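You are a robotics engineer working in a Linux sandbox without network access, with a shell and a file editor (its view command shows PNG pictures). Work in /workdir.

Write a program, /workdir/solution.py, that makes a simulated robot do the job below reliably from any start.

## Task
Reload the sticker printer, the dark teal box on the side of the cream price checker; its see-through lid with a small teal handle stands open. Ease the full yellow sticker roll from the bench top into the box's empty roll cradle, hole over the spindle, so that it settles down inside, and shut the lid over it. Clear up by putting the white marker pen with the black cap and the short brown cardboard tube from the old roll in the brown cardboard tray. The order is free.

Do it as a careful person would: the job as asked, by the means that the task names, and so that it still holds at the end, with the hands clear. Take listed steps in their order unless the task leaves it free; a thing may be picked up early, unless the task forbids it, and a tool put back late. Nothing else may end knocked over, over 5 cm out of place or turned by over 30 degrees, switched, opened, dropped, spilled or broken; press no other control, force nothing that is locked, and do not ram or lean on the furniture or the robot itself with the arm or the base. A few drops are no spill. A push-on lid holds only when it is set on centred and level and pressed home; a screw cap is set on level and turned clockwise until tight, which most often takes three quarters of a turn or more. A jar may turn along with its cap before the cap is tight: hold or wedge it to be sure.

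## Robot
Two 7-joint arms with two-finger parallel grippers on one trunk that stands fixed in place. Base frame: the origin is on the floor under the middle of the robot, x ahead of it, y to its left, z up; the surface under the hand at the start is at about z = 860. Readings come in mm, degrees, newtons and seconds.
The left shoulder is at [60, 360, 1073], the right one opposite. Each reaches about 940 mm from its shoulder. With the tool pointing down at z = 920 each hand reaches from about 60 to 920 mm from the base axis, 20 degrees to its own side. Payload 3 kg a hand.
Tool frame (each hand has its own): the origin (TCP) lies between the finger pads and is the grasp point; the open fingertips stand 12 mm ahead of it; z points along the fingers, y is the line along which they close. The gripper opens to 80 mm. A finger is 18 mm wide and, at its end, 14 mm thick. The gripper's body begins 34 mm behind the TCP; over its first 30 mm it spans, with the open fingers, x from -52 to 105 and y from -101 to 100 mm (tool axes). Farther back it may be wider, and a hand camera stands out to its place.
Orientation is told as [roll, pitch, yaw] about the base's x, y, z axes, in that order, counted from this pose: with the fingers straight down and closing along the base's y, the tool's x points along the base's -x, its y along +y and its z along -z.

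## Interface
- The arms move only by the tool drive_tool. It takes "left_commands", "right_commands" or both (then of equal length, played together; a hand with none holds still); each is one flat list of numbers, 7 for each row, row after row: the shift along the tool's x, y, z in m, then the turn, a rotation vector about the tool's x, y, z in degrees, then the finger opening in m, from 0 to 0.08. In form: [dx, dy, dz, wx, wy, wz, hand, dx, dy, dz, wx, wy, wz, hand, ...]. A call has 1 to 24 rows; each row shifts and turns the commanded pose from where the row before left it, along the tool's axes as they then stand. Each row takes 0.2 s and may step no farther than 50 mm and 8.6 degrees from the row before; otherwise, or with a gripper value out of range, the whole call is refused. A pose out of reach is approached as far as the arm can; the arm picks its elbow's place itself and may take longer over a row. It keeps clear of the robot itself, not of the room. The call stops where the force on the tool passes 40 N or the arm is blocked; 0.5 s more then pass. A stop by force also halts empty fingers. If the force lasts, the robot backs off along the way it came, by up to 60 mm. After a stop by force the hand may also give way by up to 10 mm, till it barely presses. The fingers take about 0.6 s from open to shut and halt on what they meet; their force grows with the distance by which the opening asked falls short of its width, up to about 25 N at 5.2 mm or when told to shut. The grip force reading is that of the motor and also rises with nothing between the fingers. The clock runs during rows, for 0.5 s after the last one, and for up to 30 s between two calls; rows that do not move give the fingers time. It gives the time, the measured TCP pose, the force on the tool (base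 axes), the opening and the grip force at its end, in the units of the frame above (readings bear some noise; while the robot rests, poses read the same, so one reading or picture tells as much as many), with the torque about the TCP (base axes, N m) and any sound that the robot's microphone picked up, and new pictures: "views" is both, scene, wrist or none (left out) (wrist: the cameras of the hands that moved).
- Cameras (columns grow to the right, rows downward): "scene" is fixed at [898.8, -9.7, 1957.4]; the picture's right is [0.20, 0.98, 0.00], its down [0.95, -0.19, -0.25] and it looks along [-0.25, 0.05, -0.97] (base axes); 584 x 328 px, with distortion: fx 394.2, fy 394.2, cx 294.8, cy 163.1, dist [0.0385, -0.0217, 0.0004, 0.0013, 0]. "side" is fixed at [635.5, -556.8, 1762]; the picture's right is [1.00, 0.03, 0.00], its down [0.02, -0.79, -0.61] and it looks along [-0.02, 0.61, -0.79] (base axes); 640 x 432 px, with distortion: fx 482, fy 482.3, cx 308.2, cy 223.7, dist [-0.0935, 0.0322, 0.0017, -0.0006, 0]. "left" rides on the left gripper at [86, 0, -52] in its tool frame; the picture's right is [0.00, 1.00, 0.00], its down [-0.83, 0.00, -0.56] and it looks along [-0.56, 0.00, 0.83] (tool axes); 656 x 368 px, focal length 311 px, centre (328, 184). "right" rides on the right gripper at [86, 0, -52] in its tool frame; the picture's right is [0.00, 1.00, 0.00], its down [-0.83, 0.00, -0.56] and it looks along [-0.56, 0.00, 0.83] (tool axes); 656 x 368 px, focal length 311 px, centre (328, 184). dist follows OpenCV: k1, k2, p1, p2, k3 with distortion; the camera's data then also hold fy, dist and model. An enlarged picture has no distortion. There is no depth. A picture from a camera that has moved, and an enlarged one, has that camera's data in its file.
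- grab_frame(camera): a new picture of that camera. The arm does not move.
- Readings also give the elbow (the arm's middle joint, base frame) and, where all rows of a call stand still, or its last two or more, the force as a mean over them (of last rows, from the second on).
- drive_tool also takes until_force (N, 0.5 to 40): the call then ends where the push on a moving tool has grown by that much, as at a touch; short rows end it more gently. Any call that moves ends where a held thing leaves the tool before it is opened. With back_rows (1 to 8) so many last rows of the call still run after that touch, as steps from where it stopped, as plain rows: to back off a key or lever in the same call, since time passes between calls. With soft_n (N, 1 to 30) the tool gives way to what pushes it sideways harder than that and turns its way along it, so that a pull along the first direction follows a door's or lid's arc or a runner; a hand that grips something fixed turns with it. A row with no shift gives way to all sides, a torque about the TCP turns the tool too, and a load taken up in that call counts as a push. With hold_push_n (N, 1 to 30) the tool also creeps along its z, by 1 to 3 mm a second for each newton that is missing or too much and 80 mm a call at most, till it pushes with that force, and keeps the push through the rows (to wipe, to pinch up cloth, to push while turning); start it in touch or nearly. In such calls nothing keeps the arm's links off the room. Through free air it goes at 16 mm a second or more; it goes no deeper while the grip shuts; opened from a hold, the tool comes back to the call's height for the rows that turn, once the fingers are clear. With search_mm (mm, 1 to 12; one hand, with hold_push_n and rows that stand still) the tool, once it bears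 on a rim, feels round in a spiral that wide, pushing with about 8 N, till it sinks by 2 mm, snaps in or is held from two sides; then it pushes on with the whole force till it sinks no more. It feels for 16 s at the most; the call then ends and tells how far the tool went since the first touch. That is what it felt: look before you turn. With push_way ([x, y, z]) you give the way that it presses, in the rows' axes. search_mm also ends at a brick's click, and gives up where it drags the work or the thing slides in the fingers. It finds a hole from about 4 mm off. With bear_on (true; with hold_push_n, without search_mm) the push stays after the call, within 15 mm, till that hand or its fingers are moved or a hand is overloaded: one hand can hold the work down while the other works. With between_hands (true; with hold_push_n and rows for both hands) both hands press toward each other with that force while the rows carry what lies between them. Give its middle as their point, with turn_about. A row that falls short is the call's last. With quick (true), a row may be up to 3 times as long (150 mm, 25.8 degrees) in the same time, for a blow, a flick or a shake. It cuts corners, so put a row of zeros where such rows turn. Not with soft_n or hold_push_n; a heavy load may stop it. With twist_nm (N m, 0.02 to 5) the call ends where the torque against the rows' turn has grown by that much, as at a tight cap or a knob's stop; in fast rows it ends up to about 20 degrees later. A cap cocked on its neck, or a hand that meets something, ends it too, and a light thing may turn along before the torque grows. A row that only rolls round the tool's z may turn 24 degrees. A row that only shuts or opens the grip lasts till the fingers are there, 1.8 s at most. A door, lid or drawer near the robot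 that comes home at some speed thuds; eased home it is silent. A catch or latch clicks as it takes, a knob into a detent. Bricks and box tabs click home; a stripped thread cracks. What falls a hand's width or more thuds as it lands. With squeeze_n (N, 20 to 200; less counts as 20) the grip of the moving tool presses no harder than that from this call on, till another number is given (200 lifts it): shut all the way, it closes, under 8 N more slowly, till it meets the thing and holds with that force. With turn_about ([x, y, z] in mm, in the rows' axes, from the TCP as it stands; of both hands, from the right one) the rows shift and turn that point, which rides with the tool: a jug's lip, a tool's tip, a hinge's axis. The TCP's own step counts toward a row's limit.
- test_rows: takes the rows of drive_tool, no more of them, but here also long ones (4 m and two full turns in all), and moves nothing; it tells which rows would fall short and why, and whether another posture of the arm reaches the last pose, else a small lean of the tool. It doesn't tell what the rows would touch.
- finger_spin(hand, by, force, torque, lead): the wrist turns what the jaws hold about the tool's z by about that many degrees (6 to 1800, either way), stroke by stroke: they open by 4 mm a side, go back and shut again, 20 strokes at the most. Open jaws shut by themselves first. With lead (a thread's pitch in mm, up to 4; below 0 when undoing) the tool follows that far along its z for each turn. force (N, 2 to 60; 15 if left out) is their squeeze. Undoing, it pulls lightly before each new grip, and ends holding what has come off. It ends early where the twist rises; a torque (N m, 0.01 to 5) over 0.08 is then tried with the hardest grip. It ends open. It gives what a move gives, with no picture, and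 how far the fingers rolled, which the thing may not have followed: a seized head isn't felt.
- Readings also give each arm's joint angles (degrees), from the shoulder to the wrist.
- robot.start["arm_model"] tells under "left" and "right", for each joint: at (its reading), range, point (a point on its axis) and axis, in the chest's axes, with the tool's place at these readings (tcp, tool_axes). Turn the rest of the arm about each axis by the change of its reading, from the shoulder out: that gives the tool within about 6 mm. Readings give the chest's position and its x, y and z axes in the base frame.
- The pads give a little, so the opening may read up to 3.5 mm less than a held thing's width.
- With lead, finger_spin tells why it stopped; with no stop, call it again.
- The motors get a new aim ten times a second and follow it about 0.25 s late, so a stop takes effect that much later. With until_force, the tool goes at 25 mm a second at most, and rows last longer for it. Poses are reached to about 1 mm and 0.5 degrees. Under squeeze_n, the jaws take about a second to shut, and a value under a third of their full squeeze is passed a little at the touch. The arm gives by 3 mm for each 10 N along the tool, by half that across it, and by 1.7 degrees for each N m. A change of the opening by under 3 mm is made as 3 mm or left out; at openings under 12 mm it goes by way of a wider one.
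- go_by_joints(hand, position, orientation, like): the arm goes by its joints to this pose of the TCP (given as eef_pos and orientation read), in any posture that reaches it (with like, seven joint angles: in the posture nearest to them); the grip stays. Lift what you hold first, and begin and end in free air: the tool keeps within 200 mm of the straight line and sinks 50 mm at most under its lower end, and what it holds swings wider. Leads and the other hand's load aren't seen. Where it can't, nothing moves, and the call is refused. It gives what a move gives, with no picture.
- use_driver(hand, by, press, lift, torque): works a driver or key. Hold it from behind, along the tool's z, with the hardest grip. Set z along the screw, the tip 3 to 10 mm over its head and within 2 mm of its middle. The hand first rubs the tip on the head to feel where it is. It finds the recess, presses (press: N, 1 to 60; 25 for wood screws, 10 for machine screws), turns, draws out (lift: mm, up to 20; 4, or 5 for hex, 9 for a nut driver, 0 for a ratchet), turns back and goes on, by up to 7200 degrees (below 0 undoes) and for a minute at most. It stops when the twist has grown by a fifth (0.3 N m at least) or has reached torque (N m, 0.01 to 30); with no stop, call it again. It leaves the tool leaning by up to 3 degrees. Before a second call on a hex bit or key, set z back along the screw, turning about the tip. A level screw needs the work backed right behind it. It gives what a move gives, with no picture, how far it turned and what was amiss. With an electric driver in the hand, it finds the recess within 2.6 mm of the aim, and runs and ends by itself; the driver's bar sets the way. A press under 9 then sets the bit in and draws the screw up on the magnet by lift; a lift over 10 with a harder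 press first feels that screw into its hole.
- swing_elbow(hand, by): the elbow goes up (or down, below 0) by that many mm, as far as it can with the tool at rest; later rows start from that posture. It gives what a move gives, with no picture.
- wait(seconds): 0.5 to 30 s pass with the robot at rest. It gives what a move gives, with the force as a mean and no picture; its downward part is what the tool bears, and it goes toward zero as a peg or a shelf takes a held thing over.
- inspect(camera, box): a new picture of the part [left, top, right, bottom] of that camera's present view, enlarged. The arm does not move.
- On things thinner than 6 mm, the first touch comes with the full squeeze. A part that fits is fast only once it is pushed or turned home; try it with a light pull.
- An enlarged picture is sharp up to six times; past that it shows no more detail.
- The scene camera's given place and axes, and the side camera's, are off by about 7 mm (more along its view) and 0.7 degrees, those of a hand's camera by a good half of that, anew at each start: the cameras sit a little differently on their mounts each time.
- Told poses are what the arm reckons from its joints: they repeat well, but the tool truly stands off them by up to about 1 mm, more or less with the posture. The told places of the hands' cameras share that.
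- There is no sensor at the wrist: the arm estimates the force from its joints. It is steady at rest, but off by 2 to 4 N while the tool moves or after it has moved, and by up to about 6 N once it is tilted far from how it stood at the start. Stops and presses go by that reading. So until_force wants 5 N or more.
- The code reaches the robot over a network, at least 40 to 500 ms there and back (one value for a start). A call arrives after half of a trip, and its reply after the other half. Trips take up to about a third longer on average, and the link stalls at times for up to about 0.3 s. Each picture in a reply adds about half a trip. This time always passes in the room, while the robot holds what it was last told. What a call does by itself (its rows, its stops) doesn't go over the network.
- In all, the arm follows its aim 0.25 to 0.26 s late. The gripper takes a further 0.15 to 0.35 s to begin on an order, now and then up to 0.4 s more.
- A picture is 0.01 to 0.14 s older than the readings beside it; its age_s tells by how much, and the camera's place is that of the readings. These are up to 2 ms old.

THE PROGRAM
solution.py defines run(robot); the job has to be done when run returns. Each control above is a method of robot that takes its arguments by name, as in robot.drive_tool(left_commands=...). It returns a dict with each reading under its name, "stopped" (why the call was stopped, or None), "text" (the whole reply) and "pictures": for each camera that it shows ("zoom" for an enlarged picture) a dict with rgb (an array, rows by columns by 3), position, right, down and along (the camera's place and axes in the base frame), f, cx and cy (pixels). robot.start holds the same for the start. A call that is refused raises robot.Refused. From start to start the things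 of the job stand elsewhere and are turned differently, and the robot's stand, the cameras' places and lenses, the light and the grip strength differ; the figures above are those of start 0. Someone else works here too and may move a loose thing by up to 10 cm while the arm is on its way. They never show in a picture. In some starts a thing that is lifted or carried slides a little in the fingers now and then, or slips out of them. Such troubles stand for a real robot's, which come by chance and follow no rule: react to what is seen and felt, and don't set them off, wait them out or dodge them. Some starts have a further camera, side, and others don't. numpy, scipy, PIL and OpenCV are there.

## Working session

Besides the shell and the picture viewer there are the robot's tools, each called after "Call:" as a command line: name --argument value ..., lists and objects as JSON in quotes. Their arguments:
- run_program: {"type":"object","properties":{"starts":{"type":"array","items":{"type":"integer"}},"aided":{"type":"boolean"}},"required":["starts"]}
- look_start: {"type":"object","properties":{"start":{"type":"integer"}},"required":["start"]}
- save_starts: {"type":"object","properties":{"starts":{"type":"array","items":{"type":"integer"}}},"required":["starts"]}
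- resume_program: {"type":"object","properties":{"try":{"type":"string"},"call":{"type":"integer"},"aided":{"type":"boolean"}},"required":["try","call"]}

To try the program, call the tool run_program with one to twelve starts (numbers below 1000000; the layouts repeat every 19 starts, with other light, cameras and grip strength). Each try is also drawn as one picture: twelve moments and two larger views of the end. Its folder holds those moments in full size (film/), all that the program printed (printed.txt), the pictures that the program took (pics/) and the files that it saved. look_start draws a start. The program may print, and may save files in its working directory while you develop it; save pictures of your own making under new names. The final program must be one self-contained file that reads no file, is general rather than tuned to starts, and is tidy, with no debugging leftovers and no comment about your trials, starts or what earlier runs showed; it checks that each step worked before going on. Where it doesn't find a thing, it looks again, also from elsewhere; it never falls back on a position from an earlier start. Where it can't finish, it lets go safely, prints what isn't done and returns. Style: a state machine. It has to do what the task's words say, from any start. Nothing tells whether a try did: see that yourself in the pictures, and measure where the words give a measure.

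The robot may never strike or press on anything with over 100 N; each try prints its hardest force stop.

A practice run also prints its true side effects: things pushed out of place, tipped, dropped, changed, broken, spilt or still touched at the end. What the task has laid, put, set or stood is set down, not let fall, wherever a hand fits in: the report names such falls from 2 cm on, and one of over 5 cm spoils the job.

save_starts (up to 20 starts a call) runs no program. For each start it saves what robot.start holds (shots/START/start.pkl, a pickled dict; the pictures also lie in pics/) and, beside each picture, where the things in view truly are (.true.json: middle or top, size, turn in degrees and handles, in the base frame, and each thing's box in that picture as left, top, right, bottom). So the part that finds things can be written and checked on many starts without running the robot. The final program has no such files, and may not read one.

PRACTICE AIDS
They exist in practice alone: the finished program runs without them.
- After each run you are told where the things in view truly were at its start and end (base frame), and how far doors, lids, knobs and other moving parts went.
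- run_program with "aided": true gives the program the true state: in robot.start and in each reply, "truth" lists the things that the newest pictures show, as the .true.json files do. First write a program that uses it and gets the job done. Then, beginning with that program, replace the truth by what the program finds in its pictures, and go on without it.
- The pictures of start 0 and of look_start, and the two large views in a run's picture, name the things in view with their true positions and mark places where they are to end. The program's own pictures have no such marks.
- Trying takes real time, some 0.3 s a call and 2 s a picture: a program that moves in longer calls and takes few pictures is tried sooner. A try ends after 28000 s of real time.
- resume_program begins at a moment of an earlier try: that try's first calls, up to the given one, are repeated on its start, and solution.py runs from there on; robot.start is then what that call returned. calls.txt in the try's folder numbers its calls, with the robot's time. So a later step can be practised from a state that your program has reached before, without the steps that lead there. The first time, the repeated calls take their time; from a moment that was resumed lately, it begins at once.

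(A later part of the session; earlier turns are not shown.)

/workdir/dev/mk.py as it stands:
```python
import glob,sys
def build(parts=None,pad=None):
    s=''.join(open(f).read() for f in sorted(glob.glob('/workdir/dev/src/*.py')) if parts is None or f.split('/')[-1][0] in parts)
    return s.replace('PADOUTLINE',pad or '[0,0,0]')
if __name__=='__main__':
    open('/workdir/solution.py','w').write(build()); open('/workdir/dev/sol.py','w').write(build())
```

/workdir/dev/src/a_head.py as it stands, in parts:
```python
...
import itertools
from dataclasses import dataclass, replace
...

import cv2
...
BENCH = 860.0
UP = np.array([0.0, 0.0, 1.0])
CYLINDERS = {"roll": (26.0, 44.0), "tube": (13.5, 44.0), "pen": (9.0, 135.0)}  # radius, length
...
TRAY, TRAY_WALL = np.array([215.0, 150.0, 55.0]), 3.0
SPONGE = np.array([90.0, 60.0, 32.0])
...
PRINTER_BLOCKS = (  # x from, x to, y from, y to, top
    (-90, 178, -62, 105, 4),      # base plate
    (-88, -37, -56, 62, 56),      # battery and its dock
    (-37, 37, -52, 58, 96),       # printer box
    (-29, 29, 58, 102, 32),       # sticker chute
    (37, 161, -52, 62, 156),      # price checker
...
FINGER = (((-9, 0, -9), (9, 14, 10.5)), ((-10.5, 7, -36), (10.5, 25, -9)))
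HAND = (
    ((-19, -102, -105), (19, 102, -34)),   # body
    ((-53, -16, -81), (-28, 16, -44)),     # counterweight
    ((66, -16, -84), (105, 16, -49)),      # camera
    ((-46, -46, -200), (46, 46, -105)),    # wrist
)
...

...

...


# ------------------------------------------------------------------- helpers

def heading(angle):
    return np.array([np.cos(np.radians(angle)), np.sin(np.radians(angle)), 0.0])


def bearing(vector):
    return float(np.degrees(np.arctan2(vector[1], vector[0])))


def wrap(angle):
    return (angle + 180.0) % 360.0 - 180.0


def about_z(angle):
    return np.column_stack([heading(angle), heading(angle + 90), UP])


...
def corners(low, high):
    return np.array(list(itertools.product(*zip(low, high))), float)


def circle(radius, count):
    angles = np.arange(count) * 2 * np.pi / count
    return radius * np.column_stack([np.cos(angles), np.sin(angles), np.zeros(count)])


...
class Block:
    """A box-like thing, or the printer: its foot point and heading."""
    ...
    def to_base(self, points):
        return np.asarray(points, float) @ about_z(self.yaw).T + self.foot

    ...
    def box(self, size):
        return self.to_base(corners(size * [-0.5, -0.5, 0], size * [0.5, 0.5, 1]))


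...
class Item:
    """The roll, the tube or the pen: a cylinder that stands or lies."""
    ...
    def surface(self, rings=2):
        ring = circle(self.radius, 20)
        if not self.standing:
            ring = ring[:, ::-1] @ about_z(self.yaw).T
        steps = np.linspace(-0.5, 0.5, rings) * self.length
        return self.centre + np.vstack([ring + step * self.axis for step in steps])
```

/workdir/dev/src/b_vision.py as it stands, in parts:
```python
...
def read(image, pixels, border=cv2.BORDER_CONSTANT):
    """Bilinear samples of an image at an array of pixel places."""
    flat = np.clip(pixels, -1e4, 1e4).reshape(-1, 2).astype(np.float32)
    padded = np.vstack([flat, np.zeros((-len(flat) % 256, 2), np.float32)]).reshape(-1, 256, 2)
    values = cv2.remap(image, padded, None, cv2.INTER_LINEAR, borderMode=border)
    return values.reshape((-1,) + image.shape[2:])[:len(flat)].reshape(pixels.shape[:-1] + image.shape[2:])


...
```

```bash
cd /workdir/dev; ls src; cat > src/c_plan.py <<'E'


# ------------------------------------------------------------------ planning
# A pose is [x, y, z, heading, lean, tilt]: the fingers tilt from straight down towards the heading,
# where the camera is, and the whole hand leans sideways about it.

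def axes_of(poses):
    angles = np.asarray(poses, float)[..., 3:] * [1, 1, -1]
    return Rotation.from_euler("ZXY", angles, degrees=True).as_matrix() * [1, -1, -1]


def raised(pose, height):
    return pose + np.array([0, 0, height, 0, 0, 0])


def grid(*ranges):
    return np.stack(np.meshgrid(*ranges, indexing="ij"), axis=-1).reshape(-1, len(ranges)).astype(float)


def skin(low, high, spacing):
    """Points on the faces of a box."""
    points = grid(*(np.linspace(a, b, int(np.ceil((b - a) / spacing)) + 1) for a, b in zip(low, high)))
    return points[((points == low) | (points == high)).any(axis=1)]


@lru_cache(maxsize=None)
def hand_points(opening):
    finger = np.vstack([skin(low, high, 5) for low, high in FINGER]) + [0, opening / 2, 0]
    body = [skin(low, high, spacing) for (low, high), spacing in zip(HAND, (8, 8, 8, 16))]
    return np.vstack([finger, finger * [1, -1, 1], *body])


def stretch(side, poses):
    """Least distance from the shoulder to the wrist's centre."""
    fingers = axes_of(poses)[..., 2]
    flange = poses[..., :3] - FLANGE * fingers - SHOULDER * [1, side, 1]
    along = (flange * fingers).sum(axis=-1)
    return np.hypot(along, np.sqrt((flange ** 2).sum(axis=-1) - along ** 2) - WRIST_OFFSET)


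def wind(side, poses):
    """How far the hand is turned outward from the line of the arm."""
    line = np.degrees(np.arctan2(poses[..., 1] - side * SHOULDER[1], poses[..., 0] - SHOULDER[0]))
    return side * (poses[..., 3] - line)


def strain(side, poses):
    """Cost of awkward poses; infinite beyond the arm's reach."""
    far, turned = stretch(side, poses), wind(side, poses)
    cost = 0.3 * np.maximum(far - REACH + 25, 0) + 0.03 * np.abs(turned) + 0.1 * np.maximum(turned - 200, 0)
    return np.where((far < REACH) & (turned > WIND[0]) & (turned < WIND[1]), cost, np.inf)


class Relief:
    """The height of everything on the bench, on a grid."""
    CELL, LOW, SIZE = 2.0, np.array([300.0, -760.0]), (700, 500)

    def __init__(self, shapes, target=()):
        self.others, self.target, self.grown = self.draw(shapes), self.draw(target), {}

    def draw(self, shapes):
        heights = np.full(self.SIZE, BENCH, np.float32)
        for shape in sorted(shapes, key=lambda points: points[:, 2].max()):
            cells = np.round((shape[:, :2] - self.LOW) / self.CELL * 16).astype(np.int32)
            cv2.fillConvexPoly(heights, cv2.convexHull(cells), float(shape[:, 2].max()), shift=4)
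        return heights

    def heights(self, margin):
        if margin not in self.grown:
            disc = cv2.getStructuringElement(cv2.MORPH_ELLIPSE, (2 * int(margin / self.CELL) + 1,) * 2)
            grown = cv2.dilate(self.others, disc)
            self.grown[margin] = np.maximum(grown + margin / 2 * (grown > BENCH + 2 * TRAY_WALL), self.target)
        return self.grown[margin]

    def lowest(self, poses, points, margin):
        """For each pose, the TCP height at which these points of the tool come down on something."""
        heights, result = self.heights(margin), [np.zeros(0)]
        for first in range(0, len(poses), 200):
            some = poses[first:first + 200]
            offsets = (axes_of(some) @ points.T).astype(np.float32)
            cells = (offsets[:, :2] + (some[:, :2] - self.LOW)[..., None].astype(np.float32)) / self.CELL + 0.5
            columns, rows = (np.clip(cells[:, k].astype(np.int32), 0, self.SIZE[1 - k] - 1) for k in (0, 1))
            result.append((heights[rows, columns] - offsets[:, 2]).max(axis=1))
        return np.concatenate(result)


@dataclass
class Load:
    """An item as it sits between the fingers, in the tool frame."""
    name: str
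    centre: np.ndarray
    axis: np.ndarray

    def points(self):
        radius, length = CYLINDERS[self.name]
        ring = circle(radius, 16)[:, [0, 1]] @ np.array([np.cross(self.axis, [0, 1, 0]), [0, 1, 0]])
        steps = np.linspace(-0.5, 0.5, int(length / 7) + 2) * length
        return self.centre + np.vstack([ring + step * self.axis for step in steps])

    def landed(self, pose, floor):
        """The item as it will rest when it is let go at this pose."""
        axes = axes_of(pose)
        axis = axes @ self.axis
        item = Item(self.name, pose[:3] + axes @ self.centre, bearing(axis), self.name != "pen" and abs(axis[2]) > 0.8)
        return replace(item, centre=np.append(item.centre[:2], floor + item.half_height))


@dataclass
class Grasp:
    pose: np.ndarray
    opening: float
    load: Load
    cost: float


def grasp_poses(side, item, tilts):
    """Poses round an item, with the angle by which the closing fingers will turn it."""
    if item.standing:
        heading_, tilt = grid(np.arange(-300, 300, 10), tilts).T
        lean = skew = along = 0 * tilt
    else:
        slim = item.name == "pen"
        offsets = np.arange(-50, 51, 10) if slim else (-12, 0, 12)
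        skews, leans = (np.arange(-40, 41, 10), (-6, 0, 6)) if slim else ((-10, 0, 10), (0,))
        half_turns, skew, along, lean, tilt = grid(range(-3, 4), skews, offsets, leans, tilts).T
        heading_ = wrap(item.yaw) + 180 * half_turns + skew
    places = item.centre + along[:, None] * heading(item.yaw)
    poses = np.column_stack([places, heading_, lean, tilt])
    cost = strain(side, poses) + 0.012 * skew ** 2 + 0.1 * np.abs(along) + 0.8 * np.abs(lean) + 0.05 * np.abs(tilt - 25)
    fine = np.isfinite(cost)
    return poses[fine], skew[fine], cost[fine]


def in_hand(item, pose, skew):
    """The item in the tool frame once the fingers have closed on it and squared it up."""
    axes, squared = axes_of(pose), about_z(skew)
    centre = squared @ (item.centre - pose[:3]) @ axes
    axis = squared @ item.axis @ axes * [1, 0, 1]
    return Load(item.name, centre * [1, 0, 1], axis / np.linalg.norm(axis))


def plan_grasps(side, item, shapes, tilts):
    """Ways to come straight down on an item and take it, the best first."""
    relief = Relief(shapes, [item.surface()])
    others = Relief(shapes)
    poses, skews, costs = grasp_poses(side, item, tilts)
    width = (2 * item.radius + 18 * np.abs(np.sin(np.radians(skews))) * (not item.standing)) / np.cos(np.radians(skews))
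    if item.standing:
        poses[:, 2] = item.centre[2] + item.length / 2 - GRIP_DEPTH[item.name]
    grasps, open_ = [], np.ones(len(poses), bool)
    for (margin, spare), penalty in ROOM.items():
        openings = np.minimum(2 * np.ceil((width + spare) / 2), 80)
        for opening in np.unique(openings[open_]):
            chosen = np.flatnonzero(open_ & (openings == opening))
            trials, hand = poses[chosen], hand_points(opening)
            tips = (axes_of(trials) @ hand[hand[:, 2] > 5].T)[:, 2].min(axis=1)
            trials[:, 2] = np.maximum(trials[:, 2], BENCH + TIP_GAP - tips)
            free = relief.lowest(trials, hand, margin) <= trials[:, 2] - 1
            for k, pose in zip(chosen[free], trials[free]):
                load = in_hand(item, pose, skews[k])
                if not skews[k] or others.lowest(raised(pose, 0)[None], load.points(), 2)[0] < pose[2] + 4:
                    grasps.append(Grasp(pose, opening, load, costs[k] + penalty + strain(side, pose) * 0))
                    open_[k] = False
        if grasps:
            open_ &= costs + penalty < min(grasp.cost for grasp in grasps) + 20
    return sorted(grasps, key=lambda grasp: grasp.cost)


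class Spots:
    """Poses at which a hand may let go over some places, with the height that the hand needs there."""

    def __init__(self, side, name, places, shapes, floor):
        self.side, self.floor, self.relief = side, floor, Relief(shapes)
        self.places = places
        turns = grid(side * np.arange(-60, 241, 15), [0], np.arange(-20, 56, 5))
        poses = np.column_stack([np.repeat(places, len(turns), axis=0), np.tile(turns, (len(places), 1))])
        poses[:, 2] = floor + 40
        self.poses = poses[np.isfinite(strain(side, poses))]
        hand = hand_points(2 * CYLINDERS[name][0] + RELEASE)
        self.hand_needs = self.relief.lowest(self.poses, hand, 6) + TIP_GAP
        self.axes = axes_of(self.poses)

    def best(self, load, upright):
        """The pose at which this load comes to rest most gently, and its cost; None if there is none."""
        radius, length = CYLINDERS[load.name]
        points = load.points()
        rise = np.abs(self.axes[:, 2] @ load.axis)
        slant = np.degrees(np.arccos(np.minimum(rise, 1)) if upright else np.arcsin(np.minimum(rise, 1)))
        touch = self.floor - (self.axes[:, 2] @ points.T).min(axis=1)
        poses = self.poses.copy()
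        poses[:, 2] = np.maximum(self.hand_needs, touch)
        fall = poses[:, 2] + self.axes[:, 2] @ load.centre - self.floor - (length / 2 if upright else radius)
        cost = strain(self.side, poses) + fall + np.maximum(fall - 14, 0) + slant * (1.5 if upright else 0.1)
        cost[(slant > SLANT[load.name]) | (fall > 40)] = np.inf
        order = np.argsort(cost)[:min(1500, np.isfinite(cost).sum())]
        room = np.full(len(order), np.inf)
        for margin, penalty in ((6, 12), (12, 4), (20, 0)):
            free = self.relief.lowest(poses[order], points, margin) <= touch[order] + 1
            room[free] = penalty
        if not np.isfinite(room).any():
            return None, np.inf
        best = np.argmin(cost[order] + room)
        return poses[order[best]], cost[order[best]] + room[best]
E
python3 - <<'E'
s=open('/workdir/dev/src/a_head.py').read()
s=s.replace("from dataclasses import dataclass, replace\n","from dataclasses import dataclass, replace\nfrom functools import lru_cache\n")
s=s.replace('''

# ------------------------------------------------------------------- helpers''','''
SHOULDER = np.array([60.0, 360.0, 1073.0])  # the left one
FLANGE, WRIST_OFFSET, REACH = 207.0, 88.0, 708.0
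WIND = (-20.0, 270.0)  # what the last joint allows, see wind()

GRIP_DEPTH = {"roll": -1.5, "tube": 7.0}  # the TCP below the top of a standing item
TIP_GAP = 2.0                             # the fingertips above the bench
RELEASE = 10.0                            # how much wider than an item the fingers open to let go
SLANT = {"roll": 22.0, "tube": 6.0, "pen": 30.0}  # how far off its resting pose an item may be let go
ROOM = {(10, 22): 0, (6, 16): 5, (4, 10): 14, (2, 8): 30}  # (gap to other things, spare opening): cost


# ------------------------------------------------------------------- helpers''')
open('/workdir/dev/src/a_head.py','w').write(s)
E
cat > lay.py <<'E'
import json,glob,numpy as np
def truth(s):
    T={}
    for f in glob.glob(f'/workdir/shots/{s}/**/*.true.json',recursive=True):
        d=json.load(open(f));d=d['things'] if isinstance(d,dict) else d
        for t in d:T[t['name']]=t
    return T
E
cat > t11.py <<'E'
import mk,time
exec(mk.build('abc'))
from lay import truth
np.set_printoptions(linewidth=200,suppress=True)
def tray_shapes(tray):
    x,y,z=TRAY*[.5,.5,1];w=TRAY_WALL
    return [tray.to_base(corners(l,h)) for l,h in(((-x,-y,0),(x,y,w)),((-x,-y,0),(w-x,y,z)),((x-w,-y,0),(x,y,z)),((-x,-y,0),(x,w-y,z)),((-x,y-w,0),(x,y,z)))]
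for s in range(19):
    T=truth(s);C=lambda k:np.array(T[k].get('centre',T[k].get('top')),float)
    pr=Block(np.array([*C('sticker roll bay')[:2],860]),0);tk='cardboard delivery tray';tray=Block(np.array([*C(tk)[:2],860]),T[tk]['yaw'])
    I={n:Item(n,C(k),T[k]['yaw'],n!='pen') for n,k in(('pen','marker pen'),('tube','empty roll core'),('roll','sticker roll'))}
    fixed=tray_shapes(tray)+[pr.to_base(corners((a,c,0),(b,d,e))) for a,b,c,d,e in PRINTER_BLOCKS]+[Block(pr.foot+[-57,234,0],80).box(SPONGE)]
    for n in('pen','tube','roll'):
        t=time.time();sh=fixed+[i.surface() for k,i in I.items() if k!=n]
        G=plan_grasps(1 if n!='roll' else -1,I[n],sh,np.arange(-20,51,5) if n!='roll' else [45]);t1=time.time()-t
        if not G: print(s,n,'NONE');continue
        if n=='roll': print(s,n,len(G),G[0].pose[2:].round(),G[0].opening,round(G[0].cost));continue
        places=tray.to_base(grid(np.arange(-84,85,12),np.arange(-48,49,12),[0]))
        sp=Spots(1,n,places,sh,863);t2=time.time()-t
        best=None;seen={}
        for g in G:
            if best and g.cost>best[0]-3:break
            key=tuple(np.round(np.r_[g.load.centre/5,g.load.axis*20]))
            if key in seen:continue
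            seen[key]=1;p,c=sp.best(g.load,I[n].standing)
            if p is not None and(best is None or c+g.cost<best[0]):best=(c+g.cost,g,p,c)
        if best is None: print(s,n,'NO PLACE',len(G));continue
        _,g,p,c=best
        fall=(p[:3]+axes_of(p)@g.load.centre)[2]-863-I[n].half_height
        print(s,n,len(G),'grasp',g.pose[2:].round(),'skew',round(wrap(2*(g.pose[3]-I[n].yaw))/2) if n=='pen' else '',g.opening,g.load.centre.round(),'c',round(g.cost),'| place',(p-[*tray.foot[:2],0,0,0,0]).round(),'fall',round(fall),'c',round(c),f'{t1:.1f} {t2:.1f} {time.time()-t:.1f}s',len(seen))
        I[n]=g.load.landed(p,863)
E
python3 t11.py
```

```text
a_head.py
b_vision.py
0 pen 732 grasp [874. -13.   0.  15.] skew 20 48.0 [47.  0. 18.] c 11 | place [-60.  12. 890. -15.   0.  10.] fall 8 c 9 0.3 0.5 2.9s 82
0 tube 430 grasp [897. -10.   0.  25.] skew  50.0 [-6.  0. 14.] c 0 | place [-48. -24. 903. -30.   0.  25.] fall 3 c 15 0.0 0.3 0.6s 16
0 roll 10 [906.  30.   0.  45.] 74.0 1
1 pen 1213 grasp [879.   8.  -6.  25.] skew 0 40.0 [41. -0. 30.] c 10 | place [-60.  24. 895.   0.   0.  20.] fall 8 c 14 0.5 0.6 3.3s 270
1 tube 83 grasp [897. -10.   0.  25.] skew  50.0 [-6.  0. 14.] c 0 | place [-72. -12. 900.   0.   0.  25.] fall 0 c 5 0.0 0.1 0.2s 8
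1 roll 7 [906.  40.   0.  45.] 74.0 1
2 pen 3116 grasp [875.  89.   0.  25.] skew 0 40.0 [ 6. -0. 10.] c 4 | place [-24.  24. 895.   0.   0.  20.] fall 15 c 18 1.0 1.1 8.9s 257
2 tube 400 grasp [897. -30.   0.  25.] skew  50.0 [-6.  0. 14.] c 0 | place [-24. -24. 900. -30.   0.  25.] fall 0 c 1 0.1 0.3 0.3s 1
2 roll 15 [906.  40.   0.  45.] 74.0 1
3 pen NONE
3 tube 432 grasp [897. -10.   0.  25.] skew  50.0 [-6.  0. 14.] c 0 | place [-60.   0. 900. -15.   0.  25.] fall 0 c 0 0.0 0.3 0.3s 1
3 roll 10 [906.  30.   0.  45.] 74.0 1
4 pen 648 grasp [879.  -1.  -6.  20.] skew -10 44.0 [34. -0. 23.] c 10 | place [-48.   0. 892. -15.   0.  15.] fall 7 c 8 0.5 0.7 2.4s 49
4 tube 419 grasp [897. -10.   0.  40.] skew  50.0 [-10.  -0.  11.] c 1 | place [  0.  24. 909.  15.   0.  40.] fall 9 c 14 0.0 0.3 0.6s 16
4 roll 13 [906.  40.   0.  45.] 74.0 1
5 pen 493 grasp [879. -13.  -6.  20.] skew -10 44.0 [34. -0. 23.] c 11 | place [-48.   0. 892. -15.   0.  15.] fall 7 c 8 0.3 0.5 2.6s 60
5 tube 308 grasp [897. -30.   0.  40.] skew  50.0 [-10.   0.  11.] c 1 | place [  0.  24. 909.  15.   0.  40.] fall 9 c 14 0.0 0.3 0.6s 16
5 roll 14 [906.  40.   0.  45.] 74.0 1
6 pen 745 grasp [874. 110.   0. -15.] skew 0 40.0 [-47.   0.  18.] c 11 | place [-60.  12. 890. 165.   0. -10.] fall 8 c 14 0.5 0.8 3.4s 89
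6 tube 271 grasp [897. -20.   0.  25.] skew  50.0 [-6.  0. 14.] c 0 | place [-48. -24. 903. -30.   0.  25.] fall 3 c 15 0.0 0.2 0.6s 16
6 roll 11 [906.  40.   0.  45.] 74.0 1
7 pen 2855 grasp [874.  -6.   0.  15.] skew 0 40.0 [47. -0. 18.] c 6 | place [-60.  12. 890. -15.   0.  10.] fall 8 c 9 1.0 1.2 9.3s 246
7 tube 407 grasp [897. -20.   0.  25.] skew  50.0 [-6.  0. 14.] c 0 | place [-48. -24. 903. -30.   0.  25.] fall 3 c 15 0.1 0.3 0.7s 16
7 roll 15 [906.  40.   0.  45.] 74.0 1
8 pen 892 grasp [875.  83.   0. -20.] skew 0 40.0 [-45.   0.  23.] c 10 | place [-63.  15. 892. 180.   0. -15.] fall 10 c 23 0.6 0.8 3.5s 201
8 tube 422 grasp [897. -20.   0.  25.] skew  50.0 [-6.  0. 14.] c 0 | place [-70. -22. 900.   0.   0.  25.] fall 0 c 4 0.1 0.2 0.3s 12
8 roll 10 [906.  30.   0.  45.] 74.0 1
9 pen 415 grasp [879.  27.  -6.  25.] skew 20 48.0 [41. -0. 30.] c 16 | place [-60.  12. 895. -15.   0.  20.] fall 8 c 9 0.6 0.7 1.4s 36
9 tube 374 grasp [897. -10.   0.  20.] skew  50.0 [-5.  0. 14.] c 0 | place [-72. -24. 911. -15.   0.  20.] fall 11 c 16 0.0 0.2 0.4s 16
9 roll 11 [906.  30.   0.  45.] 74.0 1
10 pen 185 grasp [876. -20.   0.  40.] skew 0 40.0 [34.  0. 37.] c 6 | place [-60.  24. 900.   0.   0.  30.] fall 13 c 15 0.1 0.2 0.6s 42
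10 tube 433 grasp [897. -10.   0.  30.] skew  50.0 [-8.  0. 13.] c 0 | place [-72. -12. 900.   0.   0.  30.] fall 0 c 6 0.0 0.1 0.2s 16
10 roll 10 [906.  30.   0.  45.] 74.0 1
11 pen 1620 grasp [875. 116.   0. -20.] skew 0 40.0 [-45.  -0.  23.] c 11 | place [-72.  25. 895. 180.   0. -20.] fall 17 c 36 0.6 0.7 3.1s 364
11 tube 433 grasp [897.   0.   0.  30.] skew  50.0 [-7.  0. 13.] c 0 | place [-72. -11. 900.   0.   0.  30.] fall 0 c 6 0.1 0.2 0.3s 16
11 roll 10 [906.  40.   0.  45.] 74.0 1
12 pen 23 grasp [880.  42.  -6.  35.] skew -20 48.0 [-47.  -0. -20.] c 23 | place [ 36.  24. 913.   0.   0.  50.] fall 18 c 24 0.1 0.4 0.8s 11
12 tube 435 grasp [897. -20.   0.  25.] skew  50.0 [-6.  0. 14.] c 0 | place [-24. -24. 900. -30.   0.  25.] fall 0 c 1 0.0 0.3 0.3s 1
12 roll 12 [906.  30.   0.  45.] 74.0 1
13 pen 708 grasp [874. -17.   0.  15.] skew 10 44.0 [47.  0. 18.] c 7 | place [-60.  12. 890. -15.   0.  10.] fall 8 c 9 0.5 0.7 4.4s 115
13 tube 434 grasp [897. -30.   0.  25.] skew  50.0 [-6.  0. 14.] c 0 | place [-48. -24. 903. -30.   0.  25.] fall 3 c 15 0.0 0.3 0.6s 16
13 roll 9 [906.  30.   0.  45.] 74.0 1
14 pen 27 grasp [878. 147.   6. -15.] skew -10 38.0 [-46.   0.  21.] c 23 | place [-60.  12. 891. 165.   0. -10.] fall 6 c 12 0.2 0.5 0.7s 8
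14 tube 359 grasp [897.   0.   0.  25.] skew  50.0 [-6.  0. 14.] c 0 | place [-48. -24. 903. -30.   0.  25.] fall 3 c 15 0.0 0.3 0.6s 16
14 roll 10 [906.  40.   0.  45.] 74.0 1
15 pen 1057 grasp [874. 132.   0. -15.] skew 0 40.0 [-47.  -0.  18.] c 11 | place [-60.  12. 890. 165.   0. -10.] fall 8 c 14 0.6 0.9 7.8s 217
15 tube 435 grasp [897. -20.   0.  25.] skew  50.0 [-6.  0. 14.] c 0 | place [-48. -24. 903. -30.   0.  25.] fall 3 c 15 0.0 0.3 0.6s 16
15 roll 8 [906.  30.   0.  45.] 74.0 1
16 pen 4 grasp [878. -12.  -6.  50.] skew 0 28.0 [25. -0. 44.] c 25 | place [-60.  12. 911. -15.   0.  35.] fall 17 c 22 0.3 0.5 0.7s 4
16 tube 402 grasp [897. -20.   0.  25.] skew  50.0 [-6.  0. 14.] c 0 | place [-48. -24. 903. -30.   0.  25.] fall 3 c 15 0.1 0.2 0.5s 16
16 roll 19 [906.  40.   0.  45.] 74.0 1
17 pen 353 grasp [879.  54.  -6.  25.] skew 10 44.0 [-40.  -0.  -8.] c 12 | place [ 12. -12. 903. -30.   0.  35.] fall 14 c 20 0.5 0.7 3.2s 81
17 tube 316 grasp [897. -10.   0.  25.] skew  50.0 [-6.  0. 14.] c 0 | place [-60. -12. 900. -15.   0.  25.] fall 0 c 4 0.0 0.3 0.5s 10
17 roll 13 [906.  40.   0.  45.] 74.0 1
18 pen 14 grasp [878. -16.  -6.  15.] skew -10 32.0 [46. -0. 21.] c 32 | place [-60.  12. 891. -15.   0.  10.] fall 6 c 6 0.1 0.3 0.4s 2
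18 tube 187 grasp [897.   0.   0.  20.] skew  50.0 [-5.  0. 14.] c 0 | place [-72. -24. 911. -15.   0.  20.] fall 11 c 15 0.0 0.2 0.6s 16
18 roll 10 [906.  40.   0.  45.] 74.0 1<string>:718: RuntimeWarning: invalid value encountered in multiply
```

```bash
cd /workdir/dev; cat > t12.py <<'E'
import mk,time
exec(mk.build('abc'))
from lay import truth
np.set_printoptions(linewidth=200,suppress=True)
exec(open('t11.py').read().split('for s in range')[0].split('suppress=True)')[1])
for s in (3,12,14,16,18):
    T=truth(s);C=lambda k:np.array(T[k].get('centre',T[k].get('top')),float)
    tk='cardboard delivery tray';tray=Block(np.array([*C(tk)[:2],860]),T[tk]['yaw'])
    pen=Item('pen',C('marker pen'),T['marker pen']['yaw'])
    rel=Relief(tray_shapes(tray),[pen.surface()])
    print('layout',s)
    for leans in((0,),(-6,0,6),(-9,9),(-12,12)):
        h,sk,al,le,ti=grid(range(-2,3),np.arange(-45,46,5),np.arange(-55,56,10),leans,np.arange(-25,61,2.5)).T
        P=np.column_stack([pen.centre+al[:,None]*heading(pen.yaw),wrap(pen.yaw)+180*h+sk,le,ti])
        ok=(stretch(1,P)<714)&(wind(1,P)>-26)&(wind(1,P)<270);P,sk,al=P[ok],sk[ok],al[ok]
        op=2*np.ceil(((18+18*np.abs(np.sin(np.radians(sk))))/np.cos(np.radians(sk))+10)/2);res=[]
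        for o in np.unique(op):
            k=np.flatnonzero(op==o);hand=hand_points(o);Q=P[k]
            tips=(axes_of(Q)@hand[hand[:,2]>5].T)[:,2].min(1);Q[:,2]=862-tips
            for m in(6,4,2):
                cl=Q[:,2]-rel.lowest(Q,hand,m)
                res+=[(-m,abs(sk[j]),round(stretch(1,q)),al[j],o,*q[2:].round()) for j,q,c in zip(k,Q,cl) if c>=1]
        res.sort()
        for m in(6,4,2):
            r=[x for x in res if x[0]==-m];print('  ',leans,m,len(r),np.array(r[:1]).tolist())
E
python3 t12.py
```

```text
layout 3
   (0,) 6 6 [[-6.0, 30.0, 704.0, -55.0, 42.0, 875.0, 129.0, 0.0, -25.0]]
   (0,) 4 8 [[-4.0, 25.0, 699.0, -55.0, 40.0, 875.0, 134.0, 0.0, -25.0]]
   (0,) 2 11 [[-2.0, 25.0, 699.0, -55.0, 40.0, 875.0, 134.0, 0.0, -25.0]]
   (-6, 0, 6) 6 36 [[-6.0, 15.0, 700.0, -55.0, 34.0, 878.0, 144.0, 6.0, -25.0]]
   (-6, 0, 6) 4 44 [[-4.0, 10.0, 695.0, -55.0, 32.0, 878.0, 149.0, 6.0, -25.0]]
   (-6, 0, 6) 2 57 [[-2.0, 5.0, 710.0, -55.0, 30.0, 878.0, -26.0, -6.0, 18.0]]
   (-9, 9) 6 115 [[-6.0, 0.0, 696.0, -55.0, 28.0, 879.0, -21.0, -9.0, 22.0]]
   (-9, 9) 4 179 [[-4.0, 0.0, 696.0, -55.0, 28.0, 879.0, -21.0, -9.0, 22.0]]
   (-9, 9) 2 251 [[-2.0, 0.0, 690.0, -55.0, 28.0, 880.0, -21.0, -9.0, 25.0]]
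   (-12, 12) 6 413 [[-6.0, 0.0, 670.0, -55.0, 28.0, 881.0, -21.0, -12.0, 35.0]]
   (-12, 12) 4 465 [[-4.0, 0.0, 670.0, -55.0, 28.0, 881.0, -21.0, -12.0, 35.0]]
   (-12, 12) 2 536 [[-2.0, 0.0, 665.0, -55.0, 28.0, 881.0, -21.0, -12.0, 38.0]]
layout 12
   (0,) 6 27 [[-6.0, 25.0, 705.0, 55.0, 40.0, 876.0, 37.0, 0.0, 40.0]]
   (0,) 4 35 [[-4.0, 25.0, 705.0, 55.0, 40.0, 876.0, 37.0, 0.0, 40.0]]
   (0,) 2 52 [[-2.0, 25.0, 699.0, 55.0, 40.0, 876.0, 37.0, 0.0, 45.0]]
   (-6, 0, 6) 6 163 [[-6.0, 10.0, 707.0, 35.0, 32.0, 879.0, 52.0, -6.0, 40.0]]
   (-6, 0, 6) 4 195 [[-4.0, 5.0, 713.0, 25.0, 30.0, 879.0, 57.0, -6.0, 38.0]]
   (-6, 0, 6) 2 243 [[-2.0, 5.0, 713.0, 15.0, 30.0, 879.0, 57.0, -6.0, 32.0]]
   (-9, 9) 6 321 [[-6.0, 0.0, 713.0, 15.0, 28.0, 880.0, 62.0, -9.0, 32.0]]
   (-9, 9) 4 398 [[-4.0, 0.0, 711.0, 5.0, 28.0, 880.0, 62.0, -9.0, 30.0]]
   (-9, 9) 2 475 [[-2.0, 0.0, 711.0, 5.0, 28.0, 880.0, 62.0, -9.0, 30.0]]
   (-12, 12) 6 817 [[-6.0, 0.0, 705.0, 5.0, 28.0, 881.0, 62.0, -12.0, 28.0]]
   (-12, 12) 4 930 [[-4.0, 0.0, 704.0, 5.0, 28.0, 881.0, 62.0, -12.0, 30.0]]
   (-12, 12) 2 1052 [[-2.0, 0.0, 698.0, -25.0, 28.0, 881.0, 242.0, 12.0, -22.0]]
layout 14
   (0,) 6 162 [[-6.0, 20.0, 646.0, -55.0, 36.0, 875.0, 137.0, 0.0, -25.0]]
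   (0,) 4 175 [[-4.0, 20.0, 646.0, -55.0, 36.0, 875.0, 137.0, 0.0, -25.0]]
   (0,) 2 183 [[-2.0, 20.0, 646.0, -55.0, 36.0, 875.0, 137.0, 0.0, -25.0]]
   (-6, 0, 6) 6 622 [[-6.0, 5.0, 599.0, -55.0, 30.0, 878.0, -28.0, -6.0, 52.0]]
   (-6, 0, 6) 4 771 [[-4.0, 0.0, 673.0, -55.0, 28.0, 877.0, -23.0, -6.0, 12.0]]
   (-6, 0, 6) 2 931 [[-2.0, 0.0, 596.0, -55.0, 28.0, 878.0, -23.0, -6.0, 52.0]]
   (-9, 9) 6 1114 [[-6.0, 0.0, 597.0, -55.0, 28.0, 880.0, -23.0, -9.0, 52.0]]
   (-9, 9) 4 1290 [[-4.0, 0.0, 597.0, -55.0, 28.0, 880.0, -23.0, -9.0, 52.0]]
   (-9, 9) 2 1506 [[-2.0, 0.0, 597.0, -55.0, 28.0, 880.0, -23.0, -9.0, 52.0]]
   (-12, 12) 6 1718 [[-6.0, 0.0, 598.0, -55.0, 28.0, 881.0, -23.0, -12.0, 52.0]]
   (-12, 12) 4 1876 [[-4.0, 0.0, 598.0, -55.0, 28.0, 881.0, -23.0, -12.0, 52.0]]
   (-12, 12) 2 2021 [[-2.0, 0.0, 598.0, -55.0, 28.0, 881.0, -23.0, -12.0, 52.0]]
layout 16
   (0,) 6 84 [[-6.0, 0.0, 562.0, -55.0, 28.0, 876.0, -12.0, 0.0, 50.0]]
   (0,) 4 123 [[-4.0, 0.0, 562.0, -55.0, 28.0, 876.0, -12.0, 0.0, 50.0]]
   (0,) 2 146 [[-2.0, 0.0, 562.0, -55.0, 28.0, 876.0, -12.0, 0.0, 50.0]]
   (-6, 0, 6) 6 328 [[-6.0, 0.0, 561.0, -55.0, 28.0, 878.0, -12.0, -6.0, 52.0]]
   (-6, 0, 6) 4 521 [[-4.0, 0.0, 561.0, -55.0, 28.0, 878.0, -12.0, -6.0, 52.0]]
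   (-6, 0, 6) 2 691 [[-2.0, 0.0, 561.0, -55.0, 28.0, 878.0, -12.0, -6.0, 52.0]]
   (-9, 9) 6 330 [[-6.0, 0.0, 561.0, -55.0, 28.0, 880.0, -12.0, -9.0, 50.0]]
   (-9, 9) 4 621 [[-4.0, 0.0, 561.0, -55.0, 28.0, 880.0, -12.0, -9.0, 50.0]]
   (-9, 9) 2 967 [[-2.0, 0.0, 561.0, -55.0, 28.0, 880.0, -12.0, -9.0, 50.0]]
   (-12, 12) 6 520 [[-6.0, 0.0, 561.0, -55.0, 28.0, 881.0, -12.0, -12.0, 50.0]]
   (-12, 12) 4 866 [[-4.0, 0.0, 561.0, -55.0, 28.0, 881.0, -12.0, -12.0, 50.0]]
   (-12, 12) 2 1233 [[-2.0, 0.0, 561.0, -55.0, 28.0, 881.0, -12.0, -12.0, 50.0]]
layout 18
   (0,) 6 68 [[-6.0, 20.0, 634.0, -55.0, 36.0, 876.0, -26.0, 0.0, 50.0]]
   (0,) 4 95 [[-4.0, 15.0, 631.0, -55.0, 34.0, 876.0, -21.0, 0.0, 50.0]]
   (0,) 2 133 [[-2.0, 15.0, 631.0, -55.0, 34.0, 876.0, -21.0, 0.0, 50.0]]
   (-6, 0, 6) 6 401 [[-6.0, 10.0, 629.0, -55.0, 32.0, 879.0, -16.0, -6.0, 52.0]]
   (-6, 0, 6) 4 521 [[-4.0, 5.0, 703.0, -55.0, 30.0, 877.0, -11.0, -6.0, 12.0]]
   (-6, 0, 6) 2 701 [[-2.0, 0.0, 709.0, -55.0, 28.0, 877.0, -6.0, -6.0, 10.0]]
   (-9, 9) 6 783 [[-6.0, 0.0, 673.0, -55.0, 28.0, 879.0, -6.0, -9.0, 22.0]]
   (-9, 9) 4 944 [[-4.0, 0.0, 673.0, -55.0, 28.0, 879.0, -6.0, -9.0, 22.0]]
   (-9, 9) 2 1088 [[-2.0, 0.0, 650.0, -55.0, 28.0, 880.0, -6.0, -9.0, 32.0]]
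   (-12, 12) 6 1238 [[-6.0, 0.0, 646.0, -55.0, 28.0, 881.0, -6.0, -12.0, 35.0]]
   (-12, 12) 4 1329 [[-4.0, 0.0, 646.0, -55.0, 28.0, 881.0, -6.0, -12.0, 35.0]]
   (-12, 12) 2 1443 [[-2.0, 0.0, 628.0, -55.0, 28.0, 881.0, -6.0, -12.0, 50.0]]
```

```bash
cd /workdir/dev; python3 - <<'E'
s=open('src/c_plan.py').read()
old=s[s.index('def grasp_poses('):]
new='''def grasp_poses(side, item, tilts):
    """Poses round an item, the angle by which the closing fingers will turn it, and their costs."""
    if item.standing:
        facing, tilt = grid(np.arange(-300, 300, 10), tilts).T
        lean = skew = along = 0 * tilt
    else:
        slim = item.name == "pen"
        offsets = (-52, -42, -30, -15, 0, 15, 30, 42, 52) if slim else (-12, 0, 12)
        skews, leans = (np.arange(-40, 41, 10), np.arange(-12, 13, 4)) if slim else ((-10, 0, 10), (0,))
        half_turns, skew, along, lean, tilt = grid(range(-2, 3), skews, offsets, leans, tilts).T
        facing = wrap(item.yaw) + 180 * half_turns + skew
    poses = np.column_stack([item.centre + along[:, None] * heading(item.yaw), facing, lean, tilt])
    if item.standing:
        poses[:, 2] += item.length / 2 - GRIP_DEPTH[item.name]
    cost = strain(side, poses) + 0.016 * skew ** 2 + 0.004 * along ** 2 + 0.17 * lean ** 2 + 0.08 * np.abs(tilt - 25)
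    order = np.argsort(cost)[:np.isfinite(cost).sum()]
    return poses[order], skew[order], cost[order]


def in_hand(item, pose, skew):
    """The item in the tool frame once the fingers have closed on it and squared it up."""
    axes, squared = axes_of(pose), about_z(skew)
    centre = squared @ (item.centre - pose[:3]) @ axes
    axis = squared @ item.axis @ axes * [1, 0, 1]
    return Load(item.name, centre * [1, 0, 1], axis / np.linalg.norm(axis))


def plan_grasps(side, item, shapes, tilts):
    """Ways to come straight down on an item and take it, the best first."""
    relief, others = Relief(shapes, [item.surface()]), Relief(shapes)
    poses, skews, costs = grasp_poses(side, item, tilts)
    widths = (2 * item.radius + 18 * np.abs(np.sin(np.radians(skews)))) / np.cos(np.radians(skews))
    grasps, untried = [], np.ones(len(poses), bool)
    for (margin, spare), penalty in ROOM.items():
        untried &= costs + penalty < min([grasp.cost for grasp in grasps], default=np.inf) + 25
        openings = np.minimum(2 * np.ceil((widths + spare - np.abs(poses[:, 4]) * spare / 30) / 2), 80)
        for opening in np.unique(openings[untried]):
            chosen = np.flatnonzero(untried & (openings == opening))
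            trials, hand = poses[chosen], hand_points(opening)
            tips = (axes_of(trials)[:, 2] @ hand[hand[:, 2] > 5].T).min(axis=1)
            trials[:, 2] = np.maximum(trials[:, 2], BENCH + TIP_GAP - tips)
            free = relief.lowest(trials, hand, margin) <= trials[:, 2] - 1
            for k, pose in zip(chosen[free], trials[free]):
                load = in_hand(item, pose, skews[k])
                if not skews[k] or others.lowest(pose[None], load.points(), 4)[0] < pose[2] + 12:
                    grasps.append(Grasp(pose, opening, load, costs[k] + penalty))
                    untried[k] = False
    return sorted(grasps, key=lambda grasp: grasp.cost)


class Spots:
    """The poses at which a hand may let go of an item over some places."""

    def __init__(self, side, name, places, costs, shapes):
        self.side, self.floor, self.relief = side, places[0, 2], Relief(shapes)
        turns = grid(side * np.arange(-60, 241, 15), [0], np.arange(-20, 56, 5))
        poses = np.column_stack([np.repeat(places + 40 * UP, len(turns), axis=0), np.tile(turns, (len(places), 1))])
        reached = np.isfinite(strain(side, poses))
        self.poses, self.costs = poses[reached], np.repeat(costs, len(turns))[reached]
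        self.upward = axes_of(self.poses)[:, 2]
        self.hand_needs = self.relief.lowest(self.poses, hand_points(2 * CYLINDERS[name][0] + RELEASE), 6) + TIP_GAP

    def best(self, load, upright):
        """The pose from which this load comes to rest most gently, and its cost."""
        radius, length = CYLINDERS[load.name]
        points = load.points()
        rise = np.minimum(np.abs(self.upward @ load.axis), 1)
        slant = np.degrees(np.arccos(rise) if upright else np.arcsin(rise))
        touch = self.floor - (self.upward @ points.T).min(axis=1)
        poses = self.poses.copy()
        poses[:, 2] = np.maximum(self.hand_needs, touch)
        fall = poses[:, 2] + self.upward @ load.centre - self.floor - (length / 2 if upright else radius)
        cost = self.costs + strain(self.side, poses) + 0.1 * slant + 0.5 * fall + 2 * np.maximum(fall - 14, 0)
        if upright:
            cost += 1.5 * slant + 2 * (poses[:, 2] - touch)
        cost[(slant > SLANT[load.name]) | (fall > 40)] = np.inf
        order = np.argsort(cost)[:min(1200, np.isfinite(cost).sum())]
        room = np.full(len(order), np.inf)
        for margin, penalty in ((6, 14), (12, 4), (20, 0)):
            room[self.relief.lowest(poses[order], points[::3], margin) <= touch[order] + 1] = penalty
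        if not np.isfinite(room).any():
            return None, np.inf
        best = np.argmin(cost[order] + room)
        return poses[order[best]], cost[order[best]] + room[best]


def plan_transfers(grasps, spots, upright):
    """Pairs of a grasp and a pose to let go at, the best first."""
    plans, known = [], {}
    for grasp in grasps:
        seat = tuple(np.round(np.append(grasp.load.centre / 6, grasp.load.axis * 20)))
        if len(known) >= 60 or grasp.cost > min([plan[0] for plan in plans], default=np.inf) - 2:
            break
        if seat not in known:
            known[seat] = spots.best(grasp.load, upright)
            release, cost = known[seat]
            if release is not None:
                plans.append((grasp.cost + cost, grasp, release))
    return [plan[1:] for plan in sorted(plans, key=lambda plan: plan[0])]
'''
s=s.replace(old,new)
open('src/c_plan.py','w').write(s)
s=open('src/a_head.py').read()
s=s.replace("207.0, 88.0, 708.0","207.0, 88.0, 710.0").replace("WIND = (-20.0, 270.0)","WIND = (-22.0, 270.0)")
open('src/a_head.py','w').write(s)
E
cat > t11.py <<'E'
import mk,time,sys
exec(mk.build('abc'))
from lay import truth
np.set_printoptions(linewidth=200,suppress=True)
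def tray_shapes(tray):
    x,y,z=TRAY*[.5,.5,1];w=TRAY_WALL
    return [tray.to_base(corners(l,h)) for l,h in(((-x,-y,0),(x,y,w)),((-x,-y,0),(w-x,y,z)),((x-w,-y,0),(x,y,z)),((-x,-y,0),(x,w-y,z)),((-x,y-w,0),(x,y,z)))]
for s in range(19):
    T=truth(s);C=lambda k:np.array(T[k].get('centre',T[k].get('top')),float)
    pr=Block(np.array([*C('sticker roll bay')[:2],860]),0);tk='cardboard delivery tray';tray=Block(np.array([*C(tk)[:2],860]),T[tk]['yaw'])
    I={n:Item(n,C(k),T[k]['yaw'],n!='pen') for n,k in(('pen','marker pen'),('tube','empty roll core'),('roll','sticker roll'))}
    fixed=tray_shapes(tray)+[pr.to_base(corners((a,c,0),(b,d,e))) for a,b,c,d,e in PRINTER_BLOCKS]+[Block(pr.foot+[-57,234,0],80).box(SPONGE)]
    for n in('tube','pen'):
        if n=='pen':I.pop('roll')
        t=time.time();sh=fixed+[i.surface() for k,i in I.items() if k!=n]
        G=plan_grasps(1,I[n],sh,np.arange(-25,56,5));t1=time.time()-t
        if not G: print(s,n,'NONE');continue
        places=tray.to_base(grid(np.arange(-84,85,12),np.arange(-48,49,12),[3]))
        costs=0.25*np.abs((places-tray.foot)[:,1]-(24 if n=='pen' else -30))
        sp=Spots(1,n,places,costs,sh);t2=time.time()-t
        P=plan_transfers(G,sp,I[n].standing)
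        if not P: print(s,n,'NO PLACE',len(G));continue
        g,p=P[0]
        fall=(p[:3]+axes_of(p)@g.load.centre)[2]-863-I[n].half_height
        print(s,n,len(G),g.pose[2:].round(),'skew',round(wrap(2*(g.pose[3]-I[n].yaw))/2) if n=='pen' else '',g.opening,'along',round((g.pose[:3]-I[n].centre)@heading(g.pose[3])),'c',round(g.cost),'|',(p-[*tray.foot[:2],0,0,0,0]).round(),'fall',round(fall),f'{time.time()-t:.1f}s') if n=='pen' or fall>1 or s<2 else 0
        I[n]=g.load.landed(p,863)
E
python3 t11.py
```

```text
0 tube 480 [897. -10.   0.  25.] skew  50.0 along 0 c 0 | [-24. -24. 900. -30.   0.  25.] fall 0 0.4s
0 pen 1951 [876. -23.   0.  30.] skew 10 44.0 along -41 c 10 | [-48.  24. 897.   0.   0.  20.] fall 12 2.4s
1 tube 90 [897. -10.   0.  30.] skew  50.0 along 0 c 1 | [-60. -12. 900.   0.   0.  30.] fall 0 0.2s
1 pen 4381 [876.   8.   0.  50.] skew 0 40.0 along -42 c 9 | [-24.  24. 907.   0.   0.  35.] fall 18 1.7s
2 pen 5968 [875.  89.   0.  20.] skew 0 40.0 along -15 c 4 | [-36.  24. 895. -30.   0.  10.] fall 15 3.2s
3 pen 57 [882. -11. -12.  25.] skew 10 36.0 along -51 c 38 | [-60.  24. 895.   0.   0.  20.] fall 6 0.6s
4 pen 2336 [878.  -1.  -4.  30.] skew -10 42.0 along -41 c 12 | [-48.  24. 900.   0.   0.  20.] fall 12 1.9s
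5 pen 1644 [878. -13.  -4.  25.] skew -10 36.0 along -41 c 17 | [-48.  24. 897.   0.   0.  20.] fall 13 2.2s
6 pen 2225 [875. 110.   0.  20.] skew 0 40.0 along 30 c 8 | [ 12.  24. 903.   0.   0.  35.] fall 18 2.5s
7 pen 5550 [876.  -6.   0.  30.] skew 0 40.0 along -30 c 4 | [-48.  24. 897.   0.   0.  20.] fall 13 3.0s
8 pen 2374 [875. 103.   0.  25.] skew 20 48.0 along 28 c 13 | [ -2.  12. 906. -15.   0.  40.] fall 20 1.6s
9 pen 2190 [876.   7.   0.  40.] skew 0 40.0 along -30 c 5 | [-12.  24. 900.   0.   0.  30.] fall 16 1.7s
10 pen 430 [878. -20.   4.  50.] skew 0 38.0 along -42 c 12 | [-48.  36. 917.   0.   0.  30.] fall 23 0.6s
11 pen 4850 [877. 116.   4.  15.] skew 0 38.0 along 15 c 8 | [-24.  24. 916. -15.   0.  40.] fall 31 1.5s
12 pen 156 [882.  52. -12.  25.] skew -10 36.0 along 15 c 34 | [ 12.  24. 900.   0.   0.  30.] fall 14 1.0s
13 pen 1887 [876. -17.   0.  30.] skew 10 44.0 along -41 c 9 | [-48.  24. 897.   0.   0.  20.] fall 12 2.3s
14 pen 302 [878. -23.  -8.  10.] skew 0 36.0 along -52 c 24 | [-60.  24. 890.   0.   0.  10.] fall 9 0.7s
15 pen 2145 [877. 132.  -4.  15.] skew 0 38.0 along 15 c 10 | [ 12.  24. 897.   0.   0.  25.] fall 15 2.4s
16 pen 52 [880. -12.  -8.  40.] skew 0 30.0 along -52 c 28 | [-60.  24. 903.   0.   0.  30.] fall 12 0.9s
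17 pen 1015 [877.  54.  -4.  15.] skew 10 36.0 along 30 c 17 | [ 12.  24. 897.   0.   0.  25.] fall 12 2.1s
18 pen 312 [880. -16.  -8.  25.] skew -10 34.0 along -41 c 25 | [-48.  24. 897.   0.   0.  20.] fall 11 0.8s
```

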